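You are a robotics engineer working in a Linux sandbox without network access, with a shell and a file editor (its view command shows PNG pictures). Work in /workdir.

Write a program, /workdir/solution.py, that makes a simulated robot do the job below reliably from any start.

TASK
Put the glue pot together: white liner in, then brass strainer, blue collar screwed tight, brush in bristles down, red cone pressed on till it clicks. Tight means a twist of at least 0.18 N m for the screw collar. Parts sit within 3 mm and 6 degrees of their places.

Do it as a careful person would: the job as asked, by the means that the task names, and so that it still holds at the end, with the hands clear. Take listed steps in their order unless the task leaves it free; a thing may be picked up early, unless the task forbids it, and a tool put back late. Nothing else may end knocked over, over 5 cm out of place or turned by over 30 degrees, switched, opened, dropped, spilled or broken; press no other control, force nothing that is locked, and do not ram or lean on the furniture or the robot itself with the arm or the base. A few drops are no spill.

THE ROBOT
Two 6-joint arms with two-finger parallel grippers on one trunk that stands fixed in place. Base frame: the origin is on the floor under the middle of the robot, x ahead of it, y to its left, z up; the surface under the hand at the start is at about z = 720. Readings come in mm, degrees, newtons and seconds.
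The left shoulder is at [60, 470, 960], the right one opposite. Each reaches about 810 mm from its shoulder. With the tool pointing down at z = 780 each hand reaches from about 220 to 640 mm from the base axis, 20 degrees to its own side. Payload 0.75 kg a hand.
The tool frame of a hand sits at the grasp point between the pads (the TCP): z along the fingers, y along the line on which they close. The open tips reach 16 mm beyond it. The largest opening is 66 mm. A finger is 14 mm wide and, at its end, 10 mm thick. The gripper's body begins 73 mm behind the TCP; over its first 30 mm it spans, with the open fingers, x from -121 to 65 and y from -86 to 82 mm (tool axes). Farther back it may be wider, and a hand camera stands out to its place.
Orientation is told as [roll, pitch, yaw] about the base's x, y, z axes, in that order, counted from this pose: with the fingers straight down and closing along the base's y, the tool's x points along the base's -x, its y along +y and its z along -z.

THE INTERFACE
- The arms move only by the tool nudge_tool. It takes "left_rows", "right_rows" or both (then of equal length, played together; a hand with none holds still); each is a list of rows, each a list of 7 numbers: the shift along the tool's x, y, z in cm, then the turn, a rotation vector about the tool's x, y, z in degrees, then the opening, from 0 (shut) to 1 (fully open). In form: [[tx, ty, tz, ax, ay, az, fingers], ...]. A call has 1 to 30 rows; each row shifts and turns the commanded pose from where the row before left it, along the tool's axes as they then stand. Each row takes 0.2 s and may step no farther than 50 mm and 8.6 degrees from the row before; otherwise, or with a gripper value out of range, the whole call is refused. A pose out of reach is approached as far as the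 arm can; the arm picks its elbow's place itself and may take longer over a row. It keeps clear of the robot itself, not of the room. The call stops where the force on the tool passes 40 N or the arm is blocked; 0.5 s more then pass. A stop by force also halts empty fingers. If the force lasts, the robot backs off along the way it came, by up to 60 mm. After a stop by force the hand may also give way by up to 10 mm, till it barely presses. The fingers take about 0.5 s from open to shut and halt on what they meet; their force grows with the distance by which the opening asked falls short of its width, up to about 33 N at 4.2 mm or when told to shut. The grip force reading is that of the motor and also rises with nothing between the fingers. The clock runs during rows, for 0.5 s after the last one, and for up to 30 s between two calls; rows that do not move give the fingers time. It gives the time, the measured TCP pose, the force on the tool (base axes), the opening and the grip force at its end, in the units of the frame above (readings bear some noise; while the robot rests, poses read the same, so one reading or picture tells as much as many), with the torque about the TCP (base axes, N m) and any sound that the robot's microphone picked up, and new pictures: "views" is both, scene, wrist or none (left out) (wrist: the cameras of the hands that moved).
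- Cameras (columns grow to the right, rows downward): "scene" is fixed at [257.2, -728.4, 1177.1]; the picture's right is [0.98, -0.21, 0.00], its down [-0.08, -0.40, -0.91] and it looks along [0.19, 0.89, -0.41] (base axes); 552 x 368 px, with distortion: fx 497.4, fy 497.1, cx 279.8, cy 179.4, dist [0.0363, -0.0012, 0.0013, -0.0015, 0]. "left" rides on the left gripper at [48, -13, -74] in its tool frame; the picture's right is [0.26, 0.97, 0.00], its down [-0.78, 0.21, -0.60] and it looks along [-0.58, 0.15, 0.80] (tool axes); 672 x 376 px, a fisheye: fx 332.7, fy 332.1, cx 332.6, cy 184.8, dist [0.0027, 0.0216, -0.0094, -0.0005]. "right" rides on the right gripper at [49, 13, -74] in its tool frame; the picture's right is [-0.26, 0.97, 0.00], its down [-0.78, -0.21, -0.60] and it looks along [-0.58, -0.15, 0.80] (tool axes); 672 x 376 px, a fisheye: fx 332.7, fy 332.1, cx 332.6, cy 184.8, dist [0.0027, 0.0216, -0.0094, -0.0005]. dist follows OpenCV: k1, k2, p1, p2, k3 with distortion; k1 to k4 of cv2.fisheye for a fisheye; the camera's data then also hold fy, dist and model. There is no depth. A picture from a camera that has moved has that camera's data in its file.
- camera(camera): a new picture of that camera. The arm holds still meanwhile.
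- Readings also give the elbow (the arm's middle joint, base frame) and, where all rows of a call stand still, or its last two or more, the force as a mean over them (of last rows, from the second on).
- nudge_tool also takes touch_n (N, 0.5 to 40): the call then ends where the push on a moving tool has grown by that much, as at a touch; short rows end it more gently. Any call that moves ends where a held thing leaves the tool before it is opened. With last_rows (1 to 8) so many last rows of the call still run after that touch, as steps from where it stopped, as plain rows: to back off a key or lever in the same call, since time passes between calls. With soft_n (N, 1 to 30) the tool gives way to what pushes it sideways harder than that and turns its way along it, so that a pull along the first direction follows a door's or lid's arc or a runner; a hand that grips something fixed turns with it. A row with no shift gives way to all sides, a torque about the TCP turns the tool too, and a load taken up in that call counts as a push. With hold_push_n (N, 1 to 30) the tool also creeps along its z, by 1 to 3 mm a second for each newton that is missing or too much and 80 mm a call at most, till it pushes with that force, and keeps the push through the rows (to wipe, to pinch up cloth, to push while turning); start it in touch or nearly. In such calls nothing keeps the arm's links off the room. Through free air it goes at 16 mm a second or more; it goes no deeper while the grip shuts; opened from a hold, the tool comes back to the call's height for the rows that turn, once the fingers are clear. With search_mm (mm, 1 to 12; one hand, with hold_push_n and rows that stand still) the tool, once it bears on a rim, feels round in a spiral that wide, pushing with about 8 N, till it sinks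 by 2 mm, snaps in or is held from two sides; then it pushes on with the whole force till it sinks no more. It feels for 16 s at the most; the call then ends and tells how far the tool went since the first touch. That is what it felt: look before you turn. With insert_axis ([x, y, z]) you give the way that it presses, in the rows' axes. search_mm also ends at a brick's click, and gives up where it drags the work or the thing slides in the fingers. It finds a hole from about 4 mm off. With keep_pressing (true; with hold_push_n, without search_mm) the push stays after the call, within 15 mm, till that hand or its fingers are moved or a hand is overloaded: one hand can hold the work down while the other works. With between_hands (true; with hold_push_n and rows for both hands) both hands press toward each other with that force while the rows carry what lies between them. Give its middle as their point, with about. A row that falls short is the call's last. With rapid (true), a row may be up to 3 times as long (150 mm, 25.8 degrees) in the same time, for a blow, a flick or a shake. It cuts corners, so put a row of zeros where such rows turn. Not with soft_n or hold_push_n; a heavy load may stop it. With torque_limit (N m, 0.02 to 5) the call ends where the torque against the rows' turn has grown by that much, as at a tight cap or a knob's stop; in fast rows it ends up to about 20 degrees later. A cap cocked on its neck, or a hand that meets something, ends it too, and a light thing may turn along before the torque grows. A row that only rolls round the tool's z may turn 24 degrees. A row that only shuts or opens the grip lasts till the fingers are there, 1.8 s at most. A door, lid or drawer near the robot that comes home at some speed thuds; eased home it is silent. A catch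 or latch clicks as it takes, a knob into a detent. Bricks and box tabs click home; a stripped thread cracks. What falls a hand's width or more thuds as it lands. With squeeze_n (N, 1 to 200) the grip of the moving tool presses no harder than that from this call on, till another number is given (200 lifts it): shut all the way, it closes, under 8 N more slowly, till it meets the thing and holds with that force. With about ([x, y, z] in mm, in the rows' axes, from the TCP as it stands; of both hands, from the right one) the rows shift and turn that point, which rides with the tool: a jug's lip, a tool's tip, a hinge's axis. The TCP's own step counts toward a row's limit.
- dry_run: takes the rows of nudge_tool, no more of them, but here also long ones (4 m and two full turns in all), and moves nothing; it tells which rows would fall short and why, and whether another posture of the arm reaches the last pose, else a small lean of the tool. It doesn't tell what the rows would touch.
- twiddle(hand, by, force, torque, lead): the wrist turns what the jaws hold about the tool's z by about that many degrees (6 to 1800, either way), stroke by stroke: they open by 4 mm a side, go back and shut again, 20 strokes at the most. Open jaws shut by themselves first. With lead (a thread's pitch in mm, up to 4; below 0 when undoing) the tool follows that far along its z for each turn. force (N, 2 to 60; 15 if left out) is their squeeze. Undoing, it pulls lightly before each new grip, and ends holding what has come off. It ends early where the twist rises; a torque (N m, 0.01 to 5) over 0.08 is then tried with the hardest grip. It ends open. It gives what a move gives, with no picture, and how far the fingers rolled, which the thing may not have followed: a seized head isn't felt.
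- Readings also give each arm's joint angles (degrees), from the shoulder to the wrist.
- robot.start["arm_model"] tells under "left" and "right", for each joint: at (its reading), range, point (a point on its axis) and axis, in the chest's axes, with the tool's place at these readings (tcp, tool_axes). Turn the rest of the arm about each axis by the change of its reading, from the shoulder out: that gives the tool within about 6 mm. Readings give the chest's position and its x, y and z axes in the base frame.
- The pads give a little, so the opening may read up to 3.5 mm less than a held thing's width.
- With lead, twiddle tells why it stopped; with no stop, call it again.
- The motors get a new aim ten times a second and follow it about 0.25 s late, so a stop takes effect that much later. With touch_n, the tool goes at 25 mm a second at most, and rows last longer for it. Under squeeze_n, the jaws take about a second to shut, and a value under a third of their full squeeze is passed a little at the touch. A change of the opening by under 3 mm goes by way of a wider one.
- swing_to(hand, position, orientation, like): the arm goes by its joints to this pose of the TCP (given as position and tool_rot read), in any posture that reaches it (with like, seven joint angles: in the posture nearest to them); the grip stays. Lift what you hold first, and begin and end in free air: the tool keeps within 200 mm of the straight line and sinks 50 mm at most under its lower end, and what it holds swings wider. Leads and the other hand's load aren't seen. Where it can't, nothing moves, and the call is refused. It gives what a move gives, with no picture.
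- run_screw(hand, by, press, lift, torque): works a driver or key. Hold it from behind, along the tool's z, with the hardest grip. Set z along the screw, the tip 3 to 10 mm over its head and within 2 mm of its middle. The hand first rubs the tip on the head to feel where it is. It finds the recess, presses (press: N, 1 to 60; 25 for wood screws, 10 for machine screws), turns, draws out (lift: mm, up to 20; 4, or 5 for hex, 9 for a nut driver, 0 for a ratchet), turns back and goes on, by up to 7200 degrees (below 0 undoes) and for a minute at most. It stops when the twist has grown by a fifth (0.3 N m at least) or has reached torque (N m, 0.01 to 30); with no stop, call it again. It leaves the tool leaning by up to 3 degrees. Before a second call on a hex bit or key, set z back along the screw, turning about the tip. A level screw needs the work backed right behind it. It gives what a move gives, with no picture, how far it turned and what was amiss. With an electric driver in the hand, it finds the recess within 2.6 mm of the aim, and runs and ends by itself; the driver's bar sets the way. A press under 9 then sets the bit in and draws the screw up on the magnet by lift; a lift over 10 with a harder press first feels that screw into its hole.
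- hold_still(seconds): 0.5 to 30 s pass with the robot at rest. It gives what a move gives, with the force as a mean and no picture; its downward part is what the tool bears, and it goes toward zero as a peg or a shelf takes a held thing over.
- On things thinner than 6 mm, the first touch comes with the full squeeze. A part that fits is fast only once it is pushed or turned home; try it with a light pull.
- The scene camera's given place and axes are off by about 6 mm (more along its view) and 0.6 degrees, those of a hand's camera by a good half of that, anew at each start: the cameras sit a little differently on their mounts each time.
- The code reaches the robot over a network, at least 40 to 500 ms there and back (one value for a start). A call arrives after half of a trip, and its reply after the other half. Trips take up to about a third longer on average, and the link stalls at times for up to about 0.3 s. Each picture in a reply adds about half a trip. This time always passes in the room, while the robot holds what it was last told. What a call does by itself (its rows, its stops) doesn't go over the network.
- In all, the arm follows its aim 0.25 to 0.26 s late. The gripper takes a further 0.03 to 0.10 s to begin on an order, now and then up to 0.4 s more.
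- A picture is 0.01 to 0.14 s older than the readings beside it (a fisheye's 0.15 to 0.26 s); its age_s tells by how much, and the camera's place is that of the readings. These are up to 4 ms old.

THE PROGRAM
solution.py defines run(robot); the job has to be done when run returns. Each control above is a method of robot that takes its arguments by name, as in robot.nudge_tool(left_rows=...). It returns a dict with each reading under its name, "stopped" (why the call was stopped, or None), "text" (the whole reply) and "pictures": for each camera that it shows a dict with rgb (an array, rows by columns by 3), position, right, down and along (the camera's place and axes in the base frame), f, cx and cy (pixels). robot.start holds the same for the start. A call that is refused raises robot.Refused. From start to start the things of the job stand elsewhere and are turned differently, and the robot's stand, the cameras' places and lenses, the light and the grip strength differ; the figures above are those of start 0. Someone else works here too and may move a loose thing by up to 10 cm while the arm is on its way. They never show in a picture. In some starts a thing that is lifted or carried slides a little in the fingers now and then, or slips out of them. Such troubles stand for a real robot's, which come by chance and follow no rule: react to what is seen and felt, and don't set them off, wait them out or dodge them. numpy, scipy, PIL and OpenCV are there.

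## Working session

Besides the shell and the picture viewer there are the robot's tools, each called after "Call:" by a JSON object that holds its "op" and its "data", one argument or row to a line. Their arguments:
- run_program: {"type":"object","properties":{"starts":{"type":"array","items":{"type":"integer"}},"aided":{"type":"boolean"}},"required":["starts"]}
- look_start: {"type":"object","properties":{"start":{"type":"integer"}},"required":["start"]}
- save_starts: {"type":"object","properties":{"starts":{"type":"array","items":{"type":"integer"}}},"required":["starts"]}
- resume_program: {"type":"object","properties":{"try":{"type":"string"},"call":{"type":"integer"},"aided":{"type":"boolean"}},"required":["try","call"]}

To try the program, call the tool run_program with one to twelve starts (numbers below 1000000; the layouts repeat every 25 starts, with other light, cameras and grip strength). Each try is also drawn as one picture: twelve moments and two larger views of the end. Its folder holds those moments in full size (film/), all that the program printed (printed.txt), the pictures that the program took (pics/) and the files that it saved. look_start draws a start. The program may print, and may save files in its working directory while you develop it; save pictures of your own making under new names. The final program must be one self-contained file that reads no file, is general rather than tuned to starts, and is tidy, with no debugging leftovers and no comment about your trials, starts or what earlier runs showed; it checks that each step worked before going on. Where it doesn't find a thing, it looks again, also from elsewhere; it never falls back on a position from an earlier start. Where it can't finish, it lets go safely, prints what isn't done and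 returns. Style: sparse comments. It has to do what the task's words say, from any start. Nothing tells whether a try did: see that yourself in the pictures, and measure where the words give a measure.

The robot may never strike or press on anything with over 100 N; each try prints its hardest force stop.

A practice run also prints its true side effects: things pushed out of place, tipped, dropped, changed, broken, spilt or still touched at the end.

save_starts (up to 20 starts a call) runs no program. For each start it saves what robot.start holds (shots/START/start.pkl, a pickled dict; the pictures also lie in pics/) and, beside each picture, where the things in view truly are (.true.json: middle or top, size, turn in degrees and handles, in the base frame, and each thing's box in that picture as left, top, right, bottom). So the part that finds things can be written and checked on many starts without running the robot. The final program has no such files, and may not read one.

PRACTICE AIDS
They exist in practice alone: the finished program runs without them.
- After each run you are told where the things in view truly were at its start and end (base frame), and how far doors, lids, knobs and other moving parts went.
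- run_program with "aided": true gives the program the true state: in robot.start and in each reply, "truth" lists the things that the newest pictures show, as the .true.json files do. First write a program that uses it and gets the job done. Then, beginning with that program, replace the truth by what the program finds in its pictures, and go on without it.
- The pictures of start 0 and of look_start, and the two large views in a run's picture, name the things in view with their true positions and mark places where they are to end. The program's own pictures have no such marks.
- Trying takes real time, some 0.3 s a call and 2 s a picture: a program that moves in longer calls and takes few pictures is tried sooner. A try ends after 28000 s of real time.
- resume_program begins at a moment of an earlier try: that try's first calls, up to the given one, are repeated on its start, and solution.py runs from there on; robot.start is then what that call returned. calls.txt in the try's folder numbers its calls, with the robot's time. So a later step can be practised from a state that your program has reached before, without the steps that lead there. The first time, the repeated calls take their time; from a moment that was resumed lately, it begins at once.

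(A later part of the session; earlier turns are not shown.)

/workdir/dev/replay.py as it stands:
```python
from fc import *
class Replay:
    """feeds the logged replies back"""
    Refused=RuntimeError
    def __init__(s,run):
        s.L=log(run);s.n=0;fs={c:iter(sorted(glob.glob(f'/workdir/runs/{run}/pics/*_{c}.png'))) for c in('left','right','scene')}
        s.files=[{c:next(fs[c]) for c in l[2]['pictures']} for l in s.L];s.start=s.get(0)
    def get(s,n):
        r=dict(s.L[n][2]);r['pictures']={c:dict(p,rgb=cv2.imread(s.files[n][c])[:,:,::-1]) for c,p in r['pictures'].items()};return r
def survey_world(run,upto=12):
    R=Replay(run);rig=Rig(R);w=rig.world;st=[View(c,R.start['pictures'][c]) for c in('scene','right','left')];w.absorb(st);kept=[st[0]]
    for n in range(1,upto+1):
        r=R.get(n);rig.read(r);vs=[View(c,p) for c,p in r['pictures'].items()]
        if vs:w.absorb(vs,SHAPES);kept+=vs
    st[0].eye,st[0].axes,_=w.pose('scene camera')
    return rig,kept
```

```bash
cd /workdir && cat src/d_world.py src/e_rig.py src/f_plan.py
```

```text
# How far a thing may shift and turn: on the pot, on something under it, and in the fingers.
SETTLED, PROPPED = [2, 2, 8, 3, 3, 0], [5, 5, 8, 6, 6, 0]
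SLID, SWUNG = [5, 2, 6, 3, 8, 3], [20, 1, 20, 3, 40, 3]


class Node:
    """A pose that is reckoned from that of its carrier."""

    def __init__(self, block, carrier, base, frame):
        self.block, self.carrier, self.base, self.frame = block, carrier, base, frame


class World:
    """A Kalman filter for the errors of arms and cameras and for the poses of the things."""
    ARM_SPREAD = [1.5] * 6 + [0.01, 0.7, 0.7, 2, 2, 0.01]
    WANDER = np.array([0.6] * 3 + [0.15] * 3)
    NAMES = ["table", "scene camera", "left camera", "right camera", *SHAPES]
    SIZE = 36 + 6 * len(NAMES)

    def __init__(self, arms, start):
        self.arms, self.nodes, self.seen, self.round = arms, {}, {}, 0
        self.blocks = {hand: slice(18 * k, 18 * k + 18) for k, hand in enumerate(HANDS)}
        self.errors, self.spread = np.zeros(36), np.zeros((self.SIZE, self.SIZE))
        self.chart, self.upset = None, set()
        self.put("table", None, TABLE * UP, np.eye(3), [0.01, 0.01, 3, 0.05, 0.05, 0.01])
        view = View("scene", start["pictures"]["scene"])
        self.put("scene camera", None, view.eye, view.axes, [7] * 3 + [0.7] * 3)
        for hand, arm in arms.items():
            self.spread[self.blocks[hand], self.blocks[hand]] = np.diag(np.r_[self.ARM_SPREAD, self.WANDER] ** 2)
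            view = View(hand, start["pictures"][hand])
            self.put(hand + " camera", hand, (view.eye - arm.position) @ arm.frame, arm.frame.T @ view.axes,
                     [4] * 3 + [0.4] * 3)

    def put(self, name, carrier, base, frame, sigmas):
        first = 36 + 6 * self.NAMES.index(name)
        block = slice(first, first + 6)
        self.nodes[name] = Node(block, carrier, np.array(base, float), frame)
        self.spread[block], self.spread[:, block] = 0, 0
        self.loosen(name, sigmas)

    def loosen(self, name, sigmas):
        block = self.nodes[name].block
        self.spread[block, block] += np.diag(np.square(sigmas))

    def hand_over(self, name, carrier, sigmas):
        (base, frame, _), (origin, axes, _) = self.pose(name), self.pose(carrier)
        self.put(name, carrier, (base - origin) @ axes, axes.T @ frame, sigmas)

    def set_down(self, name, base, frame, doubt):
        """Notes that the thing rests on the table about here."""
        shape, axis = SHAPES[name], frame[:, 2]
        place, lies = (base + axis * shape.height / 2) * [1, 1, 0], abs(axis[2]) < 0.7
        frame = shape.lying(bearing(axis)) if lies else np.eye(3) if axis[2] > 0 else DOWN
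        self.put(name, "table", shape.resting(place, frame), frame,
                 [doubt, doubt] + ([1, 2, 2, 20] if lies else [0.1] * 4))

    def forget(self, name):
        self.nodes.pop(name, None)
        self.seen.pop(name, None)

    def carrier(self, name):
        return self.nodes[name].carrier if name in self.nodes else None

    def things(self):
        return [name for name in SHAPES if name in self.nodes]

    def carried_by(self, carrier):
        return [name for name in self.things() if self.carrier(name) == carrier]

    def pose(self, name):
        """Position and axes, and how the filter's state shifts and turns them."""
        effect = np.zeros((6, self.SIZE))
        if name is None:
            return np.zeros(3), np.eye(3), effect
        if name in HANDS:
            arm, (offset, flex, wander) = self.arms[name], self.errors[self.blocks[name]].reshape(3, 6)
            moments = arm.chain.weight_moments(arm.q)
            position, frame, jacobian = arm.chain.forward(arm.q + offset + flex * moments)
            effect[:, self.blocks[name]] = np.hstack([jacobian, jacobian * moments, np.eye(6)])
            return position + wander[:3], rot(wander[3:]) @ frame, effect
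        node = self.nodes[name]
        origin, axes, effect = self.pose(node.carrier)
        effect = carried(axes @ node.base) @ effect
        effect[:, node.block] += turned(axes)
        return origin + axes @ node.base, axes @ node.frame, effect

    def relative(self, name, to):
        """Like pose, but as seen from another node and in its axes."""
        (base, frame, effect), (origin, axes, own) = self.pose(name), self.pose(to)
        return (base - origin) @ axes, axes.T @ frame, turned(axes.T) @ (effect - carried(base - origin) @ own)

    def doubt(self, name, to):
        effect = self.relative(name, to)[2]
        return effect @ self.spread @ effect.T

    def offsets(self, hand):
        return self.errors[self.blocks[hand]][:6]

    def joints_for(self, hand, position, frame, near=None):
        """The joint readings at which the tool truly has this pose."""
        chain, (offset, flex, wander) = self.arms[hand].chain, self.errors[self.blocks[hand]].reshape(3, 6)
        near = chain.posture(position, frame) if near is None else near + offset
        q, miss = chain.inverse(position - wander[:3], rot(-wander[3:]) @ frame, near)
        if miss > 1:
            raise Trouble(f"the {hand} hand cannot reach that far")
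        return q - offset - flex * chain.weight_moments(q - offset)

    def moved(self, hand, distance):
        block = slice(self.blocks[hand].stop - 6, self.blocks[hand].stop)
        keep = np.exp(-distance / 200 - 0.04 * min(distance, 1))
        self.errors[block] *= keep
        self.spread[block] *= keep
        self.spread[:, block] *= keep
        self.spread[block, block] += np.diag((1 - keep ** 2) * self.WANDER ** 2)
        for name in self.carried_by(hand):
            self.loosen(name, np.sqrt(min(distance, 100) / 100) * np.array([0.3, 0.1, 0.3, 0.3, 0.6, 0.3]))

    def fuse(self, observe):
        total = np.zeros(self.SIZE)
        for _ in range(3):
            miss, effect, noise = observe()
            gain = np.linalg.solve(effect @ self.spread @ effect.T + noise, effect @ self.spread).T
            step = gain @ (miss + effect @ total) - total
            total += step
            self.errors += step[:36]
            for node in self.nodes.values():
                node.base, node.frame = node.base + step[node.block][:3], rot(step[node.block][3:]) @ node.frame
        keep = np.eye(self.SIZE) - gain @ effect
        self.spread = keep @ self.spread @ keep.T + gain @ noise @ gain.T

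    def surprise(self, observe):
        miss, effect, noise = observe()
        return np.sqrt(miss @ np.linalg.solve(effect @ self.spread @ effect.T + noise, miss))

    def measure(self, sighting):
        """The sighting as a measurement of the thing's pose from the camera."""
        view, axes = sighting.view, turned(sighting.view.axes)
        base, axis = (sighting.base - view.eye) @ view.axes, sighting.frame[:, 2] @ view.axes
        noise = np.linalg.inv(axes.T @ sighting.information @ axes + 1e-4 * np.eye(6))
        rest = noise @ axes.T @ sighting.gradient
        noise = noise * 0.05 * (2 + sighting.count / 12) / sighting.match ** 2
        noise[:3, :3] += np.outer(base, base) * 0.003 ** 2 + np.eye(3) * (0.1 ** 2 + 0.0006 ** 2 * base @ base)
        noise[3:, 3:] += np.eye(3) * 0.2 ** 2

        def observe():
            at, frame, effect = self.relative(sighting.name, view.camera + " camera")
            return np.r_[base - at, rotvec(turn_onto(frame[:, 2], axis))] + rest, effect, noise
        return observe

    def see_fingers(self, hand, views, openings):
        """Finds the camera's place on its hand from pictures of the empty fingers."""
        camera = self.nodes[hand + " camera"]
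        for view in views:
            view.eye, view.axes = camera.base, camera.frame
        tips = (FINGER_TIP - camera.base - camera_shift(views, openings)) @ camera.frame

        def observe():
            at, _, effect = self.relative(hand, hand + " camera")
            lever = FINGER_TIP @ self.nodes[hand + " camera"].frame
            return tips - at - lever, (carried(lever) @ effect)[:3], np.diag([0.3, 0.4, 0.8]) ** 2
        self.fuse(observe)

    def aim_view(self, view):
        view.eye, view.axes, _ = self.pose(view.camera + " camera")
        view.hands = [(FINGERS if hand == view.camera else FINGERS + BODY, *self.pose(hand)[:2], arm.opening)
                      for hand, arm in self.arms.items()]

    def sighting(self, view, name, base, frame):
        others = [(SHAPES[thing], *self.pose(thing)[:2]) for thing in self.things() if thing != name]
        return Sighting(view, name, base, frame, [o for o in others if may_hide(o[1], base, view.eye)])

    def track(self, view, name, slack=None):
        """Fits the thing near its expected pose; slack widens the search, in its carrier's axes."""
        (base, frame, _), axes = self.pose(name), turned(view.axes)
        spread = axes @ self.doubt(name, view.camera + " camera") @ axes.T + np.diag([0.4] * 3 + [0.5] * 3) ** 2
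        if slack is not None:
            axes = turned(self.pose(self.nodes[name].carrier)[1])
            spread = spread + axes @ np.diag(np.square(slack)) @ axes.T
        ray, distance = unit(base - view.eye), np.linalg.norm(base - view.eye)
        across = np.linalg.svd(ray[None])[2][1:]
        reach = 3 * np.sqrt(np.linalg.eigvalsh(across @ spread[:3, :3] @ across.T)[-1])
        if reach / distance * view.focal[0] < 6:
            return self.sighting(view, name, base, frame).fit(4 * spread)
        depths = min(int(2 * np.sqrt(ray @ spread[:3, :3] @ ray) / (0.04 * distance)), 4)
        guesses = [self.sighting(view, name, base + 0.04 * distance * k * ray, frame).slide(across, reach)
                   for k in range(-depths, depths + 1)]
        return max(guesses, key=lambda s: s.promise).fit(4 * spread)

    def search(self, view, name, fallen):
        """Looks for the thing anywhere on the table: standing, or also lying and upside down."""
        shape, height, level, found = SHAPES[name], self.pose("table")[0][2], np.eye(3)[:2], []

        def places(upright):
            return candidates(view, name, height, upright, self.chart)

        def guess(place, frame, reach):
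            return self.sighting(view, name, shape.resting(place, frame), frame).slide(level, reach)

        for place, frame in product(places(True), (np.eye(3), DOWN)[:1 + fallen]):
            found.append(guess(place, frame, 16).fit(np.diag([10, 10, 10, 3, 3, 1.0]) ** 2))
        for place in places(False) if fallen else ():
            guesses = [guess(place, shape.lying(heading), 0.4 * shape.height + 5) for heading in range(0, 360, 15)]
            for sighting in sorted(guesses, key=lambda s: -s.promise)[:4]:
                found.append(sighting.fit(np.diag([10, 10, 5, 5, 5, 10.0]) ** 2, (8, 6, 4, 3, 2, 2)))
        return [s for s in found if not self.chart or self.chart.margin(s.middle()) > -15]

    def accept(self, sighting, observe, *slacks):
        """Takes the sighting in. If it is clear but surprising, the thing has moved: by one slack after the other."""
        for slack in slacks:
            if sighting.sure() and self.surprise(observe) > 4.2:
                self.loosen(sighting.name, slack)
        if self.surprise(observe) > (6 if sighting.sure() else 4.2):
            return False
        self.fuse(observe)
        self.seen[sighting.name] = self.seen[sighting.view.camera] = self.round
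        return True

    def regain(self, view, name):
        """Fits a thing that may have slid or swung between the fingers."""
        (base, frame, _), (position, axes, _) = self.pose(name), self.pose(self.carrier(name))
        guesses = [self.sighting(view, name, position + turn @ (base - position), turn @ frame).slide(axes.T[::2], 18)
                   for turn in (rot(swing * axes[:, 1]) for swing in range(-48, 49, 8))]
        spread = turned(axes) @ np.diag([5, 2, 5, 3, 8, 3.0]) ** 2 @ turned(axes).T
        return max((guess.fit(spread, (8, 6, 4, 3, 2, 2)) for guess in sorted(guesses, key=lambda s: -s.promise)[:4]),
                   key=lambda s: s.match * (s.count >= 40))

    def locate(self, view, name, wanted):
        """The best sighting of the thing in the view, if it is any good."""
        self.aim_view(view)
        carrier = self.carrier(name)
        found = [self.track(view, name)] if carrier else []
        if carrier == view.camera and not found[0].sure():
            again = self.regain(view, name)
            found = [again] if again.match > found[0].match + 0.05 else found
            found[0].bar = 0.55 if found[0].count > 150 else 0.7
        elif carrier == "pot" and wanted and not found[0].sure():
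            found.append(self.track(view, name, SETTLED))
        elif not carrier or carrier == "table" and not found[0].sure() and (wanted or found[0].count >= 40):
            found += [] if name in self.upset else self.search(view, name, False)
        return max((s for s in found if s.fair()), key=lambda s: s.match + s.sure(), default=None)

    def relocate(self, sighting, observe):
        """Takes in the sighting of a thing on the table, which may be new, or have been moved or upset."""
        name, spread, nodes = sighting.name, self.spread.copy(), dict(self.nodes)
        if name not in nodes or self.surprise(observe) > 4.2:
            self.set_down(name, sighting.base, sighting.frame, 80)
        if not self.accept(sighting, observe, *([] if name == "pot" else [PROPPED])) and name in nodes:
            self.spread, self.nodes = spread, nodes

    def occupied(self, point, name):
        """Whether the point lies inside a thing other than this one."""
        poses = {thing: self.pose(thing) for thing in self.things() if thing not in (name, "holder")}
        return any(SHAPES[thing].distance((point - base) @ frame) < 0 for thing, (base, frame, _) in poses.items())

    def seek(self, views, name):
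        """Looks for a thing that may have fallen, and takes the pose that explains most of a picture."""
        found = []
        for view in views:
            self.aim_view(view)
            found += self.search(view, name, True) + ([self.track(view, name)] if name in self.nodes else [])
        # A small outline may match by chance; in a large one, glare may hide the inner rims.
        for sighting in found:
            sighting.bar = np.interp(sighting.count, (120, 220), (0.78, 0.55))
        best = max((s for s in found if s.fair() and not self.occupied(s.middle(), name)),
                   key=Sighting.evidence, default=None)
        if best and best.sure():
            self.upset.add(name)
            self.relocate(best, self.measure(best))

    def unsettle(self):
        for block in self.blocks.values():
            self.spread[block, block] += np.diag(np.r_[self.ARM_SPREAD, self.WANDER] ** 2)
        self.loosen("scene camera", [7] * 3 + [0.7] * 3)
        for name in self.carried_by("table"):
            self.loosen(name, [10, 10, 0, 0, 0, 0])

    def absorb(self, views, wanted=()):
        """Takes in what the views show. Where several things seem to have moved at once, the camera is off."""
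< truncated lines 279-396 >
...orld.joints_for(hand, self.within_reach(hand, position + 18 * UP, frame), frame, end)
        top = end - np.where(descent < -0.1, -1, 1) * np.maximum(np.abs(descent), 0.45)
        count = 3 + int(np.abs(top - q).max() / 3)
        self.follow(hand, [*(q + eased(count)[:, None] * (top - q)), *(top + eased(4)[:, None] * (end - top))])

    def press(self, hand, force, way, **options):
        """Pushes straight down, for long enough to go this far."""
        arm, down = self.arms[hand], [float(v) for v in -self.world.pose(hand)[1][2]]
        self.play(hand, arm.rest(min(30, 6 + int(way / 3))), hold_push_n=force, insert_axis=down, **options)
        arm.resume()

    def roll(self, hand, turn, pace, **options):
        """Turns the tool about its own axis, and tells whether the torque has stopped it."""
        arm, count = self.arms[hand], int(np.ceil(abs(turn) / pace))
        stop = self.play(hand, [[0, 0, 0, 0, 0, float(turn / count), arm.grip]] * count, **options)
        arm.resume()
        if stop and "torque" not in stop:
            raise Trouble(stop)
        return bool(stop)

    def outline(self, hand):
        """Points on the hand and on what it holds, in the tool frame."""
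        points = hand_points(max(self.arms[hand].opening, 66 * self.arms[hand].grip))
        for name in self.world.carried_by(hand):
            node = self.world.nodes[name]
            points = np.vstack([points, SHAPES[name].hull @ node.frame.T + node.base])
        return points

    def obstacles(self, spared=()):
        world = self.world
        return [(SHAPES[name], *world.pose(name)[:2]) for name in world.things()
                if name not in spared and world.carrier(name) not in HANDS]

    @staticmethod
    def clearance(points, obstacles, gap=60.0):
        for shape, base, frame in obstacles:
            near = points[np.abs(points - base).max(1) < 180]
            if len(near):
                gap = min(gap, shape.distance((near - base) @ frame).min())
        return gap

    def headroom(self, points):
        """The gap to the table and to the machine, which grows taller towards its back."""
        height, chart = points[:, 2] - self.world.pose("table")[0][2], self.world.chart
        margin = chart.margin(points, machine=True) if chart else np.zeros(len(points))
        return min(4 * height.min() + 2, np.maximum(margin, height - 120 - np.clip(-60 - margin, 0, 60)).min())

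    def withdraw(self, hand):
        """Lifts the hand till it is free to move sideways and to shut its fingers."""
        for _ in range(3):
            position, frame, _ = self.world.pose(hand)
            points, obstacles = np.vstack([self.outline(hand), hand_points(0)]) @ frame.T + position, self.obstacles()
            height = next((h for h in range(0, 100, 5) if self.clearance(points + h * UP, obstacles) > 10), 100)
            if not height:
                return
            self.rise(hand, height + 8)

    def travel(self, hand, position, frame):
        """Goes up, across and down to the pose, no higher than it takes to stay clear of everything."""
        world, arm = self.world, self.arms[hand]
        start, points, obstacles = world.pose(hand)[:2], self.outline(hand), self.obstacles()
        origin, axes = world.pose(other(hand))[:2]
        neighbour = cKDTree(self.outline(other(hand)) @ axes.T + origin)

        def gap(q):
            at, axes, _ = arm.chain.forward(q + world.offsets(hand))
            placed = points @ axes.T + at
            return min(self.clearance(placed, obstacles), self.headroom(placed),
                       neighbour.query(placed[::5], distance_upper_bound=100)[0].min() - 15)

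        best, margin = None, -np.inf
        for level in min(start[0][2], position[2]) + np.arange(0, 260, 20):
            above, beyond = ((np.r_[p[:2], max(p[2], level)], f) for p, f in (start, (position, frame)))
            rise = self.line(hand, start, above, 25, arm.q) if level > start[0][2] else [arm.q]
            top = world.joints_for(hand, self.within_reach(hand, *beyond), frame)
            sink = self.line(hand, beyond, (position, frame), 25, top) if level > position[2] else []
            count = 2 + int(np.abs((top - rise[-1]) * [1, 1, 1, 0.6, 0.6, 0.3]).max() / 2.5)
            across = list(rise[-1] + eased(count)[:, None] * (top - rise[-1]))
            if best and arm.chain.room(across) < 0:
                break
            least = min(map(gap, across[::2] + [top]))
            if least > margin + 1:
                best, margin = rise + across + sink, least
            if margin > (40 if world.carried_by(hand) else 25):
                break
        if margin < 5:
            raise Trouble(f"there is no free way for the {hand} hand")
        self.follow(hand, best)

    def strain(self, hand, position, frame, rise, leeway=0):
        """How awkward a pose is that has to be left straight upwards; infinite if it is impossible."""
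        chain = self.arms[hand].chain
        stretch = max(chain.stretch(position + height * UP, frame) for height in (0, rise))
        if stretch > self.REACH + leeway:
            return np.inf
        low, high = (chain.posture(position + height * UP, frame) for height in (0, rise))
        room, bend = chain.room([low, high]), min(abs(low[4]), abs(high[4]))
        if room < 2.5 or bend < 14 - leeway or low[4] * high[4] < 0 or np.abs(low - high).max() > 50:
            return np.inf
        return (0.25 * max(stretch - 550, 0) + 0.5 * max(28 - bend, 0) + 4 * max(8 - room, 0)
                + 0.08 * abs(low[3]) + 0.03 * abs(low[5]))


Part = namedtuple("Part", "hold width mouth seat")
# The height at which a part is held, its width there, and its foot's height over the pot's as it enters and sits.
PARTS = {
    "pot": Part(hold=55, width=52, mouth=0, seat=0),
    "liner": Part(hold=63, width=50.8, mouth=77, seat=16.8),
    "strainer": Part(hold=64, width=49.6, mouth=87.2, seat=26.2),
    "collar": Part(hold=18, width=59.2, mouth=95.6, seat=69.5),
    "brush": Part(hold=97, width=15.8, mouth=109.1, seat=30.6),
    "cone": Part(hold=17, width=42, mouth=144.1, seat=100.0),
}
ORDER = ("liner", "strainer", "collar", "brush", "cone")
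THREAD, PITCH, SHOULDER = 6.0, 2.0, 29.7
TRUNK_FRONT = 195
PATCHES = np.array(list(product((370, 540), range(-560, 561, 160), [TABLE])))
GRIP = np.array([3.0, 0.0, 6.0])
# A grasp is the angle between tool and part, and a share of the part's height if it is not held at the usual one.
GRASPS = [(tilt, None) for tilt in (*range(-150, 0, 15), *range(0, 60, 5), *range(60, 160, 10))]
LYING_ROLLS = [half + lean for half in (0, 180) for lean in (-20, -10, 0, 10, 20)]
SPARE_GRASPS = list(product((*range(-130, -40, 20), *range(50, 140, 20)), (0.2, 0.4, 0.6)))


def grasp(name, tilt, share):
    """Foot and axis of a part in the frame of a tool that holds it."""
    axis, height = -np.array([np.sin(tilt * RAD), 0, np.cos(tilt * RAD)]), SHAPES[name].height
    hold = share * height if share else min(PARTS[name].hold, height - 24 * (abs(tilt) > 110))
    return GRIP - hold * axis, axis


def wide_open(name):
    return min(66, PARTS[name].width + 20)


def holding_pose(held, base, axis, near):
    """The tool pose closest to near that brings a held part's foot to base and its axis along axis."""
    axes = turn_onto(near @ held[1], axis) @ near
    return base - axes @ held[0], axes


class Planner:
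    """Chooses hands, grasps and resting places. A cost is infinite where a thing cannot be done."""

    def __init__(self, rig):
        self.rig, self.world = rig, rig.world

    def handiest(self, name, hand, held, base, axis, rise=60, spared=()):
        """The cost and the tool axes of the best way to hold the part at this pose, with leeway once it is held."""
        lies, side, leeway = abs(axis[2]) < 0.7, np.array([0.0, 1.0, 0.0]), 6 * (self.world.carrier(name) == hand)
        first = axes_along(axis, np.cross(UP, axis) if lies else side) @ axes_along(held[1], side).T
        frames = [rot(roll * axis) @ first for roll in (LYING_ROLLS if lies else range(0, 360, 10))]
        options = [(self.rig.strain(hand, base - frame @ held[0], frame, rise, leeway) + lean / 2, frame)
                   for frame in frames if (lean := angle(frame[:, 2], -UP)) < 62 + leeway]
        points, obstacles, best = hand_points(wide_open(name)), self.rig.obstacles([name, *spared]), (np.inf, None)
        for cost, frame in sorted(options, key=lambda option: option[0]):
            if cost >= best[0]:
                break
            placed = (points - held[0]) @ frame.T + base
            gap = min(self.rig.clearance(placed, obstacles), self.rig.headroom(placed))
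            free = gap > 4 - leeway / 3 and placed[:, 0].min() > TRUNK_FRONT - leeway
            cost += 0.06 * max(28 - gap, 0) ** 2 if free else np.inf
            if cost < best[0]:
                best = cost, frame
        return best

    def at_pot(self, name, hand, held):
        part, spared = PARTS[name], ["pot", *self.world.carried_by("pot")]
        if (GRIP - held[0]) @ held[1] < part.hold - 12:
            return np.inf, None
        return self.handiest(name, hand, held, self.world.pose("pot")[0] + part.seat * UP, UP,
                             part.mouth + 25 - part.seat, spared)

    def costs(self, name, pose=None, spared=(), grasps=GRASPS):
        """The cost of each hand and grasp, with the part at this pose or else in the pot."""
        def cost(hand, held):
            return self.handiest(name, hand, held, *pose, spared=spared) if pose else self.at_pot(name, hand, held)
        table = np.array([[cost(hand, grasp(name, tilt, share))[0] + 5 * (tilt < 0) for tilt, share in grasps]
                          for hand in HANDS])
        brink = ndimage.binary_dilation(table == np.inf, np.ones((1, 3)))
        return table + (0 if pose else 10 * brink)

    def free_places(self, name):
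        """Roomy places well inside the table's edges: some between the arms, and some before each."""
        obstacles, chart, found = self.rig.obstacles([name]), self.world.chart, []
        places = chart.places[(chart.margin(chart.places) > 60) & (np.abs(chart.places[:, 1]) < 420)]
        room = np.array([self.rig.clearance(place + [[0, 0, 5], [0, 0, 40]], obstacles, 70) for place in places])
        for middle, count in ((0, 5), (220, 8), (-220, 11)):
            for k in np.argsort(np.abs(places[:, 1] - middle) / 5 + places[:, 0] / 6 - room):
                if len(found) < count and all(np.linalg.norm(places[k] - place) > 60 for place in found):
                    found.append(places[k])
        return found

    def stopovers(self, name, frames):
        """Poses on the table where the part is clear of everything else."""
        shape, obstacles = SHAPES[name], self.rig.obstacles([name])
        poses = [(shape.resting(place, frame), frame) for place in self.free_places(name) for frame in frames]
        return [(base, frame[:, 2]) for base, frame in poses
                if self.rig.clearance(shape.hull @ frame.T + base, obstacles) > 12]

    def detours(self, name):
        """Batches of stopovers, first standing and then lying, each with its grasps' costs and that of the rest."""
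        final = self.costs(name)
        for frames in ([np.eye(3)], [SHAPES[name].lying(heading) for heading in range(0, 360, 30)]):
            tables = [(pose, self.costs(name, pose)) for pose in self.stopovers(name, frames)]
            yield [(pose, costs, (costs + final).min()) for pose, costs in tables]

    def choose(self, name, costs, spared=(), grasps=GRASPS):
        """The hand, the part's pose in it and the tool axes for the cheapest grasp."""
        k, j = np.unravel_index(costs.argmin(), costs.shape)
        held, (base, frame, _) = grasp(name, *grasps[j]), self.world.pose(name)
        return HANDS[k], held, self.handiest(name, HANDS[k], held, base, frame[:, 2], spared=spared)[1]

    def first_to_take(self, name):
        """The part itself, or a loose one beside it that is in the fingers' way."""
        base, frame, _ = self.world.pose(name)
        loose = [part for part in self.world.carried_by("table") if part in ORDER and part != name]
        return min([name, *loose],
                   key=lambda part: self.costs(name, (base, frame[:, 2]), [part]).min() + 15 * (part != name))

    def pickup(self, name):
        base, frame, _ = self.world.pose(name)
        here = self.costs(name, (base, frame[:, 2]))
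        if here.min() < np.inf:
            direct = here + self.costs(name)
            if direct.min() < np.inf:
                return self.choose(name, direct)
            for batch in self.detours(name):
                totals = [here + costs + rest for _, costs, rest in batch]
                if min(map(np.min, totals), default=np.inf) < np.inf:
                    return self.choose(name, min(totals, key=np.min))
        spare = self.costs(name, (base, frame[:, 2]), grasps=SPARE_GRASPS)
        if spare.min() < np.inf:
            return self.choose(name, spare, grasps=SPARE_GRASPS)
        raise NoWay(f"no hand can bring the {name} to the pot", name)

    def stopover(self, name, hand, held, onward=True):
        """Where and how to put a held part down: so that it can go on to the pot from there, or just anywhere."""
        for batch in self.detours(name):
            options = [(*self.handiest(name, hand, held, *pose), rest if onward else 0, pose)
                       for pose, _, rest in batch]
            best = min(options, key=lambda option: option[0] + option[2], default=None)
            if best and best[0] + best[2] < np.inf:
                return best[3], best[1]
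        raise Trouble(f"there is no place for the {name} on its way")

    def upright_hand(self, pot, slack=0):
        """The hand that can stand straight over a pot at this place, if any."""
        stretch, hand = min((self.rig.arms[hand].chain.stretch(pot + 128 * UP, DOWN), hand) for hand in HANDS)
        return hand if stretch < self.rig.REACH + slack else None

    def pot_place(self):
        """The nearest place with room to spare for a hand straight over it, to which the pot can be slid."""
        pot, obstacles = self.world.pose("pot")[0], self.rig.obstacles(["pot", *self.world.carried_by("pot")])
        for distance in range(10, 200, 5):
            ways = [rot([0, 0, heading])[:, 0] for heading in range(0, 360, 10)]
            options = [(min(self.rig.clearance(SHAPES["pot"].hull + pot + share * distance * way, obstacles)
                            for share in (0.3, 0.6, 1.1)), k)
                       for k, way in enumerate(ways) if self.upright_hand(pot + distance * way, -6)
                       and self.world.chart.margin(pot + distance * way) > 45]
            if options and max(options)[0] > 8:
                return pot + distance * ways[max(options)[1]]
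        raise NoWay("there is no room for the pot within reach", "pot")
```

```bash
cd /workdir && tail -n 130 runs/034_start75/debug.txt | cut -c1-220; cat dev/rg.py dev/rp.py
```

```text
DROP brush at [418.4   6.1 889.4]
#181 t568.2 nudge r n2  p[420.7   3.6 996.1] F[7.1 8.9 2.6] Tz-0.02 op20.6/0.0 ['heard: thud']
#182 t569.4 nudge r n2  p[421.2   3.4 995.7] F[1.4 2.9 0.5] Tz-0.01 op0.0/25.9 
With the brush: dropped on purpose.
#183 t575.5 nudge r n25  p[421.5   2.8 995.7] F[ 3.4  4.2 -0.5] Tz-0.07 op65.7/0.1 
STEP find brush
    see #184 s:bru(64,0.99,2.3) l:pot(101,0.81,1.1) l:col(94,0.86,1.0) l:bru(75,0.83,2.1) l:hol(76,0.82,0.4) r:hol(128,0.94,0.9) s:pot(94,0.74,0.5) s:col(96,0.92,0.8) s:bru(64,0.97,1.6) s:con(32,1.00,1.0) s:hol(78,0.90,0
        pot*[456.4 -88.1 719.9][0.  0.1] T[ 0.6 -2.   0.6]t0y-88 | col*[456.4 -87.8 789.6][-0.6  0.1] at[-0.   0.1 69.7] T[ 0.8 -2.2  0.6]t0y90 | bru*[418.4   5.4 719.6][-0.1  0.1] T[ 1.7 -0.5  0.7]t0y83
PLAN brush right grasp (15, None) cost 17 heading 50
STEP pick brush right
#185 t586.7 nudge r n14  p[412.3  -5.9 875.9] F[ 8.2 10.  -0.1] Tz-0.01 op35.8/0.2 
    see #186 STRAY1.0 r:bru(171,0.85,1.0) r:pot(81,0.84,1.5) r:col(340,0.78,1.2) r:bru(171,0.85,0.8) r:con(28,1.00,1.5) r:hol(163,0.88,1.2)
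        pot*[456.2 -88.1 720. ][0.  0.1] T[ 0.8 -2.   0.5]t0y-88 | col*[456.2 -87.9 789.6][-0.5  0.1] at[-0.   0.1 69.7] T[ 1.  -2.1  0.6]t0y90 | bru*[418.5   5.5 719.6][-0.1  0.1] T[ 1.6 -0.5  0.6]t0y83
#187 t594.0 nudge r n10  p[422.3   2.8 853.7] F[ 0.2 -0.9  2.4] Tz0.0 op35.8/0.1 
    miss [1.3 4.4 0.6]
    see #188 STRAY0.7 r:bru(189,0.82,0.7) r:pot(93,0.92,1.3) r:col(347,0.79,1.3) r:bru(190,0.82,0.4) r:hol(175,0.87,1.3)
        pot*[456.2 -88.1 720. ][-0.   0.1] T[ 0.8 -2.   0.5]t0y-88 | col*[456.2 -87.9 789.6][-0.4  0.1] at[-0.   0.1 69.6] T[ 1.  -2.2  0.6]t0y90 | bru*[418.6   5.5 719.7][-0.1  0.1] T[ 1.5 -0.6  0.6]t0y83
    miss [1.3 4.7 0.7]
#189 t600.9 nudge r n7  p[422.9   5.2 825.4] F[2.1 2.5 3.3] Tz-0.01 op35.8/0.1 
    see #190 STRAY0.9 r:bru(259,0.81,0.9) r:pot(125,0.92,1.2) r:col(262,0.87,1.7) r:bru(259,0.81,0.6) r:hol(164,0.88,1.5)
        pot*[456.1 -88.1 720. ][0.  0.1] T[ 0.9 -2.   0.5]t0y-88 | col*[456.1 -87.9 789.7][-0.3  0.1] at[-0.1  0.1 69.7] T[ 1.  -2.2  0.5]t0y90 | bru*[418.6   5.5 719.7][-0.1  0.1] T[ 1.5 -0.6  0.6]t0y83
    miss [1.9 1.4 0.5]
    miss [1.9 1.4 0.5]
#191 t608.5 nudge r n2  p[421.9   4.7 822.6] F[-4.1 -4.6  2.9] Tz0.03 op14.3/32.8 
#192 t610.4 nudge r n6  p[421.1   3.6 849.4] F[-0.8 -1.3 -4.8] Tz0.02 op14.3/33.2 
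    see #193 r:bru(227,0.84,0.6) r:pot(94,0.90,1.5) r:col(338,0.78,1.0) r:hol(175,0.87,1.4)
        pot*[456.1 -88.1 720. ][-0.   0.1] T[ 0.9 -2.   0.5]t0y-88 | col*[456.  -87.8 789.7][-0.3  0.1] at[-0.1  0.1 69.7] T[ 1.1 -2.2  0.5]t0y90 | bru*[418.7   4.9 746.8][-0.6  0.2] in[28.9  0.1 98.8][-15.    0.  -55.3]
  STATE 193
STEP insert brush right
#194 t617.3 nudge r n22  p[454.3 -89.4 962.1] F[2.5 2.9 3. ] Tz-0.01 op14.3/33.6 
    see #195 r:bru(227,0.79,0.1) r:col(61,0.95,1.3) r:con(53,0.98,0.7) r:hol(85,0.90,1.4) l:bru(59,0.68,1.2) l:pot(126,0.79,0.9) l:col(99,0.88,0.9) l:hol(76,0.81,0.3)
        pot*[456.1 -88.1 720. ][0.  0.1] T[ 0.9 -1.9  0.5]t0y-88 | col*[456.1 -87.9 789.7][-0.3  0.1] at[-0.   0.1 69.7] T[ 1.  -2.1  0.5]t0y90 | bru*[450.2 -87.8 858.2][ 0.5 -0.1] in[28.9  0.1 98.7][-15.    0.  -55.3] p
#196 t621.7 nudge r n9  p[460.2 -89.8 940.2] F[2.2 1.4 3.5] Tz0.03 op14.3/32.9 
    miss [1.  1.1 0.1]
    see #197 r:bru(227,0.81,0.4) r:col(80,0.74,1.1) r:con(56,0.98,0.4) r:hol(73,0.96,0.9) l:bru(57,0.68,1.4) l:pot(126,0.79,0.9) l:col(99,0.87,0.9) l:hol(76,0.81,0.3)
        pot*[456.1 -88.1 720. ][-0.   0.1] T[ 0.9 -1.9  0.5]t0y-88 | col*[456.1 -87.9 789.7][-0.3  0.1] at[ 0.   0.1 69.7] T[ 1.  -2.1  0.5]t0y90 | bru*[457.  -88.3 836.6][0.1 0.2] in[28.9  0.1 98.8][-15.   -0.  -55.3] p
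    miss [0.9 0.5 0.1]
#198 t626.9 nudge r n13  p[459.5 -88.9 875.7] F[1.5 1.  3.5] Tz0.06 op14.3/33.0 
#199 t629.4 nudge r n9  p[461.1 -90.1 855.5] F[2.3 1.3 3. ] Tz0.01 op14.3/33.5 
    miss [2.6 0.9 0.4]
#200 t632.0 nudge r n9  p[458.8 -90.9 857.3] F[1.7 1.6 3.3] Tz0.0 op14.3/33.0 
    miss [0.8 0.9 0.1]
    see #201 r:bru(126,0.70,0.5) r:pot(55,0.99,0.7) r:col(289,0.84,2.6) r:con(109,0.98,1.1) l:bru(29,0.87,1.5) l:pot(126,0.79,0.9) l:col(84,0.85,1.1) l:hol(76,0.81,0.4)
        pot*[456.2 -88.2 720. ][-0.   0.1] T[ 0.8 -1.9  0.5]t0y-88 | col*[456.1 -87.9 789.7][-0.2  0.1] at[-0.   0.1 69.7] T[ 1.  -2.1  0.5]t0y90 | bru*[455.7 -88.7 753.5][-0.1  0.1] in[28.9  0.  98.9][-15.    0.  -55.3]
    miss [0.7 0.4 0.1]
    see #202 r:bru(126,0.71,0.5) r:pot(57,0.96,1.0) r:col(292,0.81,1.5) r:con(109,0.98,1.4) l:bru(29,0.86,1.6) l:pot(126,0.79,0.9) l:col(83,0.83,1.2) l:hol(76,0.81,0.4)
        pot*[456.1 -88.2 720. ][-0.   0.1] T[ 0.9 -1.9  0.5]t0y-88 | col*[456.1 -88.  789.7][-0.1  0.1] at[-0.1  0.1 69.7] T[ 1.  -2.1  0.5]t0y90 | bru*[455.2 -88.9 752.8][-0.1  0.2] in[28.9  0.  98.9][-15.1   0.  -55.3]
    seating brush [2.2 1.2 0.1]
#203 t637.0 nudge r n2  p[456.9 -91.  853.4] F[-3.9 -5.5  0.5] Tz-0.01 op35.5/0.0 
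#204 t639.6 nudge r n9  p[456.9 -90.8 905.4] F[-0.5 -1.3 -5.6] Tz0.02 op35.5/0.1 
  STATE 204
    see #205 l:pot(125,0.79,0.8) l:col(77,0.94,1.0) l:bru(42,0.94,2.2) l:hol(76,0.81,0.3) r:pot(25,0.99,1.0) r:col(164,0.77,0.7) r:bru(123,0.86,1.4) r:con(76,0.98,0.6) r:hol(120,0.96,1.1)
        pot*[456.2 -88.2 720. ][-0.   0.1] T[ 0.8 -1.9  0.5]t0y-88 | bru*[454.8 -89.3 750.9][-0.   0.3] at[-1.4 -1.2 30.9] T[ 1.2 -2.   1.4]t0y73
    seating brush [0.3 1.7 0.2]
  STATE 205
PLAN cone right grasp (0, None) cost 6 heading 30
STEP pick cone right
#206 t647.3 nudge r n17  p[ 532.1 -220.3  818.2] F[3.2 0.8 2.8] Tz0.03 op62.6/0.1 
    see #207 r:pot(155,0.79,1.5) r:col(49,1.00,2.0) r:con(159,0.91,0.8)
        pot*[456.1 -88.2 720.1][-0.   0.1] T[ 0.9 -1.9  0.4]t0y-88 | bru?[454.7 -89.3 750.9][-0.   0.3] at[-1.3 -1.2 30.8] T[ 1.3 -2.   1.4]t0y73 | con*[ 532.3 -218.7  719.8][-0.1  0. ] T[ 0.8 -2.3  0.2]t0y46
#208 t651.1 nudge r n9  p[ 536.2 -221.1  801.1] F[3.3 0.6 3. ] Tz0.07 op62.6/0.0 
    miss [1.3 0.8 0.3]
    see #209 r:pot(146,0.76,0.8) r:con(179,0.89,0.8)
        pot*[456.1 -88.1 720.1][-0.   0.1] T[ 0.9 -1.9  0.4]t0y-88 | bru?[454.7 -89.3 750.9][-0.   0.3] at[-1.4 -1.2 30.8] T[ 1.3 -2.   1.3]t0y73 | con*[ 532.3 -218.7  719.8][-0.1  0. ] T[ 0.8 -2.3  0.2]t0y46
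    miss [1.  0.2 0.2]
#210 t655.5 nudge r n12  p[ 537.2 -218.7  742.6] F[-4.5 -2.6  2.2] Tz-0.01 op62.6/0.1 
    see #211 r:pot(70,0.98,6.1) r:con(295,0.87,0.7) STRAY6.5 r:pot(70,0.98,5.4)
        pot*[456.3 -86.5 719.8][ 0.  -0.1] T[ 0.7 -3.5  0.7]t0y-88 | bru?[455.  -87.8 750.6][0. 0.] at[-1.4 -1.2 30.8] T[ 1.  -3.3  1.7]t0y73 | con*[ 532.3 -218.7  719.8][-0.1  0. ] T[ 0.8 -2.3  0.2]t0y46
    miss [3.7 1.  0.4]
    miss [3.7 1.  0.4]
#212 t658.2 nudge r n2  p[ 537.9 -217.5  742.3] F[-6.3 -3.3  2.1] Tz0.01 op40.0/32.7 
#213 t660.1 nudge r n6  p[ 534.5 -219.   767.4] F[ 9.3  4.6 -4.3] Tz0.04 op40.0/32.8 
    see #214 r:con(297,0.86,1.7) r:pot(136,0.93,8.1) STRAY8.1 r:pot(136,0.93,8.2)
        pot?[456.3 -86.5 719.7][ 0.  -0.1] T[ 0.7 -3.4  0.8]t0y-88 | bru?[455.  -87.8 750.5][0. 0.] at[-1.4 -1.2 30.8] T[ 1.  -3.3  1.7]t0y73 | con*[ 528.1 -219.4  746.6][-0.6  1.4] in[ 6.8 -0.4 20.7][ -0.4   1.5 -57.3] 
  STATE 214
STEP insert cone right
#215 t662.9 nudge r n3  p[ 534.6 -219.1  784. ] F[ 0.8  1.3 -4.4] Tz0.0 op40.0/33.2 
DROP cone at [ 528.3 -219.6  762.8]
#216 t664.2 nudge r n2  p[ 534.7 -218.3  785.7] F[ 5.5  3.3 -3.4] Tz-0.05 op46.1/0.0 
#217 t665.5 nudge r n2  p[ 536.2 -218.4  787.3] F[ 0.   1.4 -0.1] Tz0.03 op24.9/32.9 
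With the cone: dropped on purpose.
STEP insert cone right
#218 t671.5 nudge r n25  p[466.5 -95.7 911.1] F[-0.6 -2.2  2.2] Tz-0.03 op23.8/32.8 
    see #219 r:pot(63,1.00,2.3) r:col(148,0.68,0.9) r:hol(94,0.97,1.8) l:pot(121,0.78,1.2) l:col(77,0.88,0.6) l:bru(42,0.58,2.5) l:hol(76,0.82,0.4)
        pot*[456.1 -87.6 719.7][-0.  -0.1] T[ 1.  -2.4  0.8]t0y-88 | bru*[454.5 -88.9 750.6][-0.1  0.1] at[-1.5 -1.2 30.9] T[1.6 1.8 3.6]t11y79 | con?[459.5 -89.5 889.7][-0.1  0.3] in[ 6.8 -0.4 20.7][ -0.4   1.5 -57.3] p
With the cone: the cone does not show in the hand.
STEP insert cone right
#220 t676.4 nudge r n7  p[464.  -92.9 914.8] F[1.2 0.8 3.1] Tz0.01 op23.7/33.0 
    see #221 r:pot(64,1.00,1.3) r:col(167,0.65,1.9) r:hol(81,0.98,1.3) l:pot(122,0.78,0.9) l:col(76,0.88,0.5) l:hol(76,0.81,0.5)
        pot*[456.2 -87.7 719.8][-0.  -0.1] T[ 0.8 -2.2  0.7]t0y-88 | bru?[454.6 -89.  750.6][-0.1  0.1] at[-1.5 -1.2 30.9] T[1.5 1.9 3.6]t11y79 | con?[456.8 -86.8 893.4][-0.  -0.3] in[ 6.8 -0.4 20.7][ -0.4   1.5 -57.3] p
With the cone: the cone does not show in the hand.
STEP insert cone right
#222 t681.1 nudge r n8  p[462.1 -94.8 914.9] F[4.3 2.1 3.5] Tz-0.02 op23.7/32.5 
    see #223 r:pot(65,1.00,0.5) r:col(167,0.70,1.8) r:hol(81,0.95,0.9) l:pot(122,0.79,1.0) l:col(76,0.89,0.4) l:hol(76,0.82,0.5)
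        pot*[456.2 -87.8 719.8][-0.1 -0.1] T[ 0.8 -2.2  0.7]t0y-88 | bru?[454.7 -89.1 750.6][-0.1  0.1] at[-1.5 -1.2 30.9] T[1.5 3.  3.6]t10y79 | con?[454.6 -88.7 893.1][0.  0.2] in[ 6.8 -0.4 20.7][ -0.4   1.5 -57.3] pot
With the cone: the cone does not show in the hand.
STEP insert cone right
#224 t686.0 nudge r n8  p[462.4 -93.8 916.5] F[2.8 3.9 3.7] Tz-0.05 op23.7/33.1 
    see #225 r:pot(64,1.00,1.1) r:col(170,0.69,2.8) r:hol(80,0.95,1.1) l:pot(123,0.78,0.8) l:col(76,0.89,0.7) l:bru(42,0.60,2.0) l:hol(76,0.81,0.5)
        pot*[456.2 -87.9 719.8][-0.1 -0.1] T[ 0.9 -2.1  0.7]t0y-88 | bru*[454.6 -89.1 750.5][-0.2  0.1] at[-1.5 -1.2 30.7] T[1.6 3.  2.8]t7y79 | con?[455.2 -88.  893.7][ 0.  -0.6] in[ 6.8 -0.4 20.7][ -0.4   1.5 -57.3] po
With the cone: the cone does not show in the hand.
STEP insert cone right
#226 t691.0 nudge r n8  p[463.  -93.9 918.1] F[2.2 1.9 3. ] Tz0.01 op23.7/33.2 
    see #227 r:pot(63,1.00,1.1) r:col(152,0.68,2.2) r:hol(89,0.98,0.5) l:pot(122,0.79,0.7) l:col(76,0.93,0.6) l:bru(42,0.72,2.5) l:hol(76,0.81,0.4)
        pot*[456.3 -87.9 719.7][-0.1 -0. ] T[ 0.8 -2.1  0.8]t0y-88 | bru*[454.7 -89.1 750.2][-0.2  0.1] at[-1.5 -1.2 30.5] T[0.5 3.9 2. ]t2y79 | con?[455.9 -88.  896.7][-0.4  0.1] in[ 6.8 -0.4 20.7][ -0.4   1.5 -57.3] po
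With the cone: the cone does not show in the hand.
STEP insert cone right
#228 t695.9 nudge r n8  p[463.6 -93.4 914.6] F[1.8 2.4 3.9] Tz0.04 op23.7/32.7 
    see #229 r:pot(63,1.00,0.5) r:col(163,0.68,2.9) r:hol(81,0.95,0.9) l:pot(123,0.78,0.7) l:col(76,0.89,0.6) l:bru(42,0.63,2.2) l:hol(76,0.81,0.4)
        pot*[456.3 -87.9 719.7][-0.1 -0. ] T[ 0.8 -2.1  0.8]t0y-88 | bru*[454.7 -89.1 750.1][-0.3  0.2] at[-1.5 -1.2 30.4] T[1.6 2.9 3.1]t7y78 | con?[456.2 -87.7 892.4][-0.  -0.3] in[ 6.8 -0.4 20.7][ -0.4   1.5 -57.3] po
With the cone: the cone does not show in the hand.
STEP insert cone right
#230 t700.5 nudge r n8  p[464.7 -94.  915.2] F[2.6 1.8 4.4] Tz0.03 op23.7/33.6 
    see #231 r:pot(63,1.00,1.0) r:col(148,0.66,3.3) r:hol(88,0.98,1.0) l:pot(122,0.79,0.8) l:col(76,0.93,0.6) l:bru(42,0.74,2.5) l:hol(76,0.81,0.4)
        pot*[456.3 -87.9 719.7][-0.1 -0. ] T[ 0.8 -2.   0.8]t0y-88 | bru*[454.8 -89.1 750. ][-0.3  0.2] at[-1.5 -1.2 30.2] T[-0.4  3.9  2.3]t2y78 | con?[457.4 -88.  893.9][-0.2  0.3] in[ 6.8 -0.4 20.7][ -0.4   1.5 -57.3]
With the cone: the cone does not show in the hand.
STEP insert cone right
#232 t705.1 nudge r n8  p[460.8 -94.4 914.5] F[2.9 2.5 3.4] Tz-0.01 op23.7/33.1 
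    see #233 r:pot(67,1.00,1.0) r:col(171,0.73,0.9) r:hol(75,0.95,1.0) l:pot(124,0.79,0.6) l:col(76,0.90,0.7) l:bru(42,0.63,3.0) l:hol(76,0.81,0.5)
        pot*[456.3 -87.9 719.7][-0.1 -0. ] T[ 0.8 -2.   0.8]t0y-88 | bru*[454.8 -89.1 749.9][-0.4  0.2] at[-1.5 -1.2 30.2] T[1.6 2.9 3.4]t8y78 | con?[453.5 -88.4 893.3][ 0.2 -0.1] in[ 6.8 -0.4 20.7][ -0.4   1.5 -57.3] po
With the cone: the cone does not show in the hand.
Giving up: the cone does not get into its place.
STEP put_down cone right
#234 t725.2 nudge r n27  p[ 508.2 -220.2  792.1] F[-6.1 -3.5 27.3] Tz0.04 op23.6/33.3 
    see #235 r:pot(199,0.75,2.3)
        pot*[456.4 -88.  719.8][-0.1 -0. ] T[ 0.7 -2.   0.7]t0y-88 | bru?[454.9 -89.2 749.9][-0.4  0.2] at[-1.5 -1.2 30.2] T[-0.5  5.   2.3]t0y78 | con?[ 502.6 -219.6  770.3][-1.6 -1.5] in[ 6.8 -0.4 20.7][ -0.4   1.5 -57
#236 t729.2 nudge r n9  p[ 518.  -217.   792.8] F[-2.  -1.2  3.6] Tz0.01 op24.1/32.9 ['stops so far: 1, the hardest at 40 N', 'stopped in row 7 (right hand): the force on the tool passed its limit at 40 N (the readings a
The right hand is not clear: stopped in row 7 (right hand): the force on the tool passed its limit at 40 N (the readings are from after the stop); the commanded pose is now the measured one.
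Not done: cone.
real 1099 cpu 191 calls 236
from replay import *
import time,copy as cp
def load(path):
    class U(pickle.Unpickler):
        def persistent_load(s,k):return None if k=='ROBOT' else globals()[k]
    return U(open(path,'rb')).load()
if __name__=='__main__':
  rng=np.random.default_rng(0)
  for run in sys.argv[1:]:
    R=Replay(run)
    for f in sorted(glob.glob(f'/workdir/runs/{run}/state*.pkl')):
        j=load(f);w=j.world;n=int(f.split('state')[1][:-4])
        for h in HANDS:
            for name in w.carried_by(h):
                r=R.get(n)
                if h not in r['pictures']:continue
                v=View(h,r['pictures'][h]);out=[];t=time.time()
                for k in range(6):
                    w2=cp.deepcopy(w);nd=w2.nodes[name];sw=rng.uniform(-35,35);T=rot([0,sw,0]);d=rng.uniform(-12,12,3)*[1,0,1]
                    nd.base,nd.frame=T@nd.base+d,T@nd.frame
                    ok=w2.notice(v,name,False,False)
                    out.append(f"{'ok' if ok else 'NO'} {np.linalg.norm(nd.base-w.nodes[name].base):.1f}/{angle(nd.frame[:,2],w.nodes[name].frame[:,2]):.1f}")
                print(run,n,name,' | '.join(out),round((time.time()-t)/6,1),flush=True)
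# rp.py RUN STATE [pictures...]: replays the looks after a saved state through the current code
from rg import *
def show(ims,cols=2):
    while len(ims)%cols:ims.append(0*ims[0])
    h=max(i.shape[0] for i in ims);w=max(i.shape[1] for i in ims)
    ims=[cv2.copyMakeBorder(i,0,h-i.shape[0],0,w-i.shape[1],0) for i in ims]
    cv2.imwrite('/tmp/o.png',np.vstack([np.hstack(ims[k:k+cols]) for k in range(0,len(ims),cols)]))
if __name__=='__main__':
    run,st=sys.argv[1:3];R=Replay(run);j=load(f'/workdir/runs/{run}/state{st}.pkl');w=j.world;ims=[]
    w.forget('liner');w.upset.add('liner')
    for n in range(int(st)+1,42):
        r=R.get(n);j.rig.read(r);vs=[View(c,p) for c,p in r['pictures'].items()]
        if not vs or n<27:continue
        for v in vs:
            if (n,v.camera) in((30,'left'),(34,'left'),(40,'left'),(41,'scene')):
                w.aim_view(v);s=w.track(v,'liner',[3,3,1,2,2,5]);print(n,v.camera,s.count,s.match,s.colour,s.base-w.pose('liner')[0])
                im=big(v,1);paint(im,v,s.outline()[0],s=1);ims.append(im)
        if n<41:w.absorb(vs,['liner'])
    show(ims)
```

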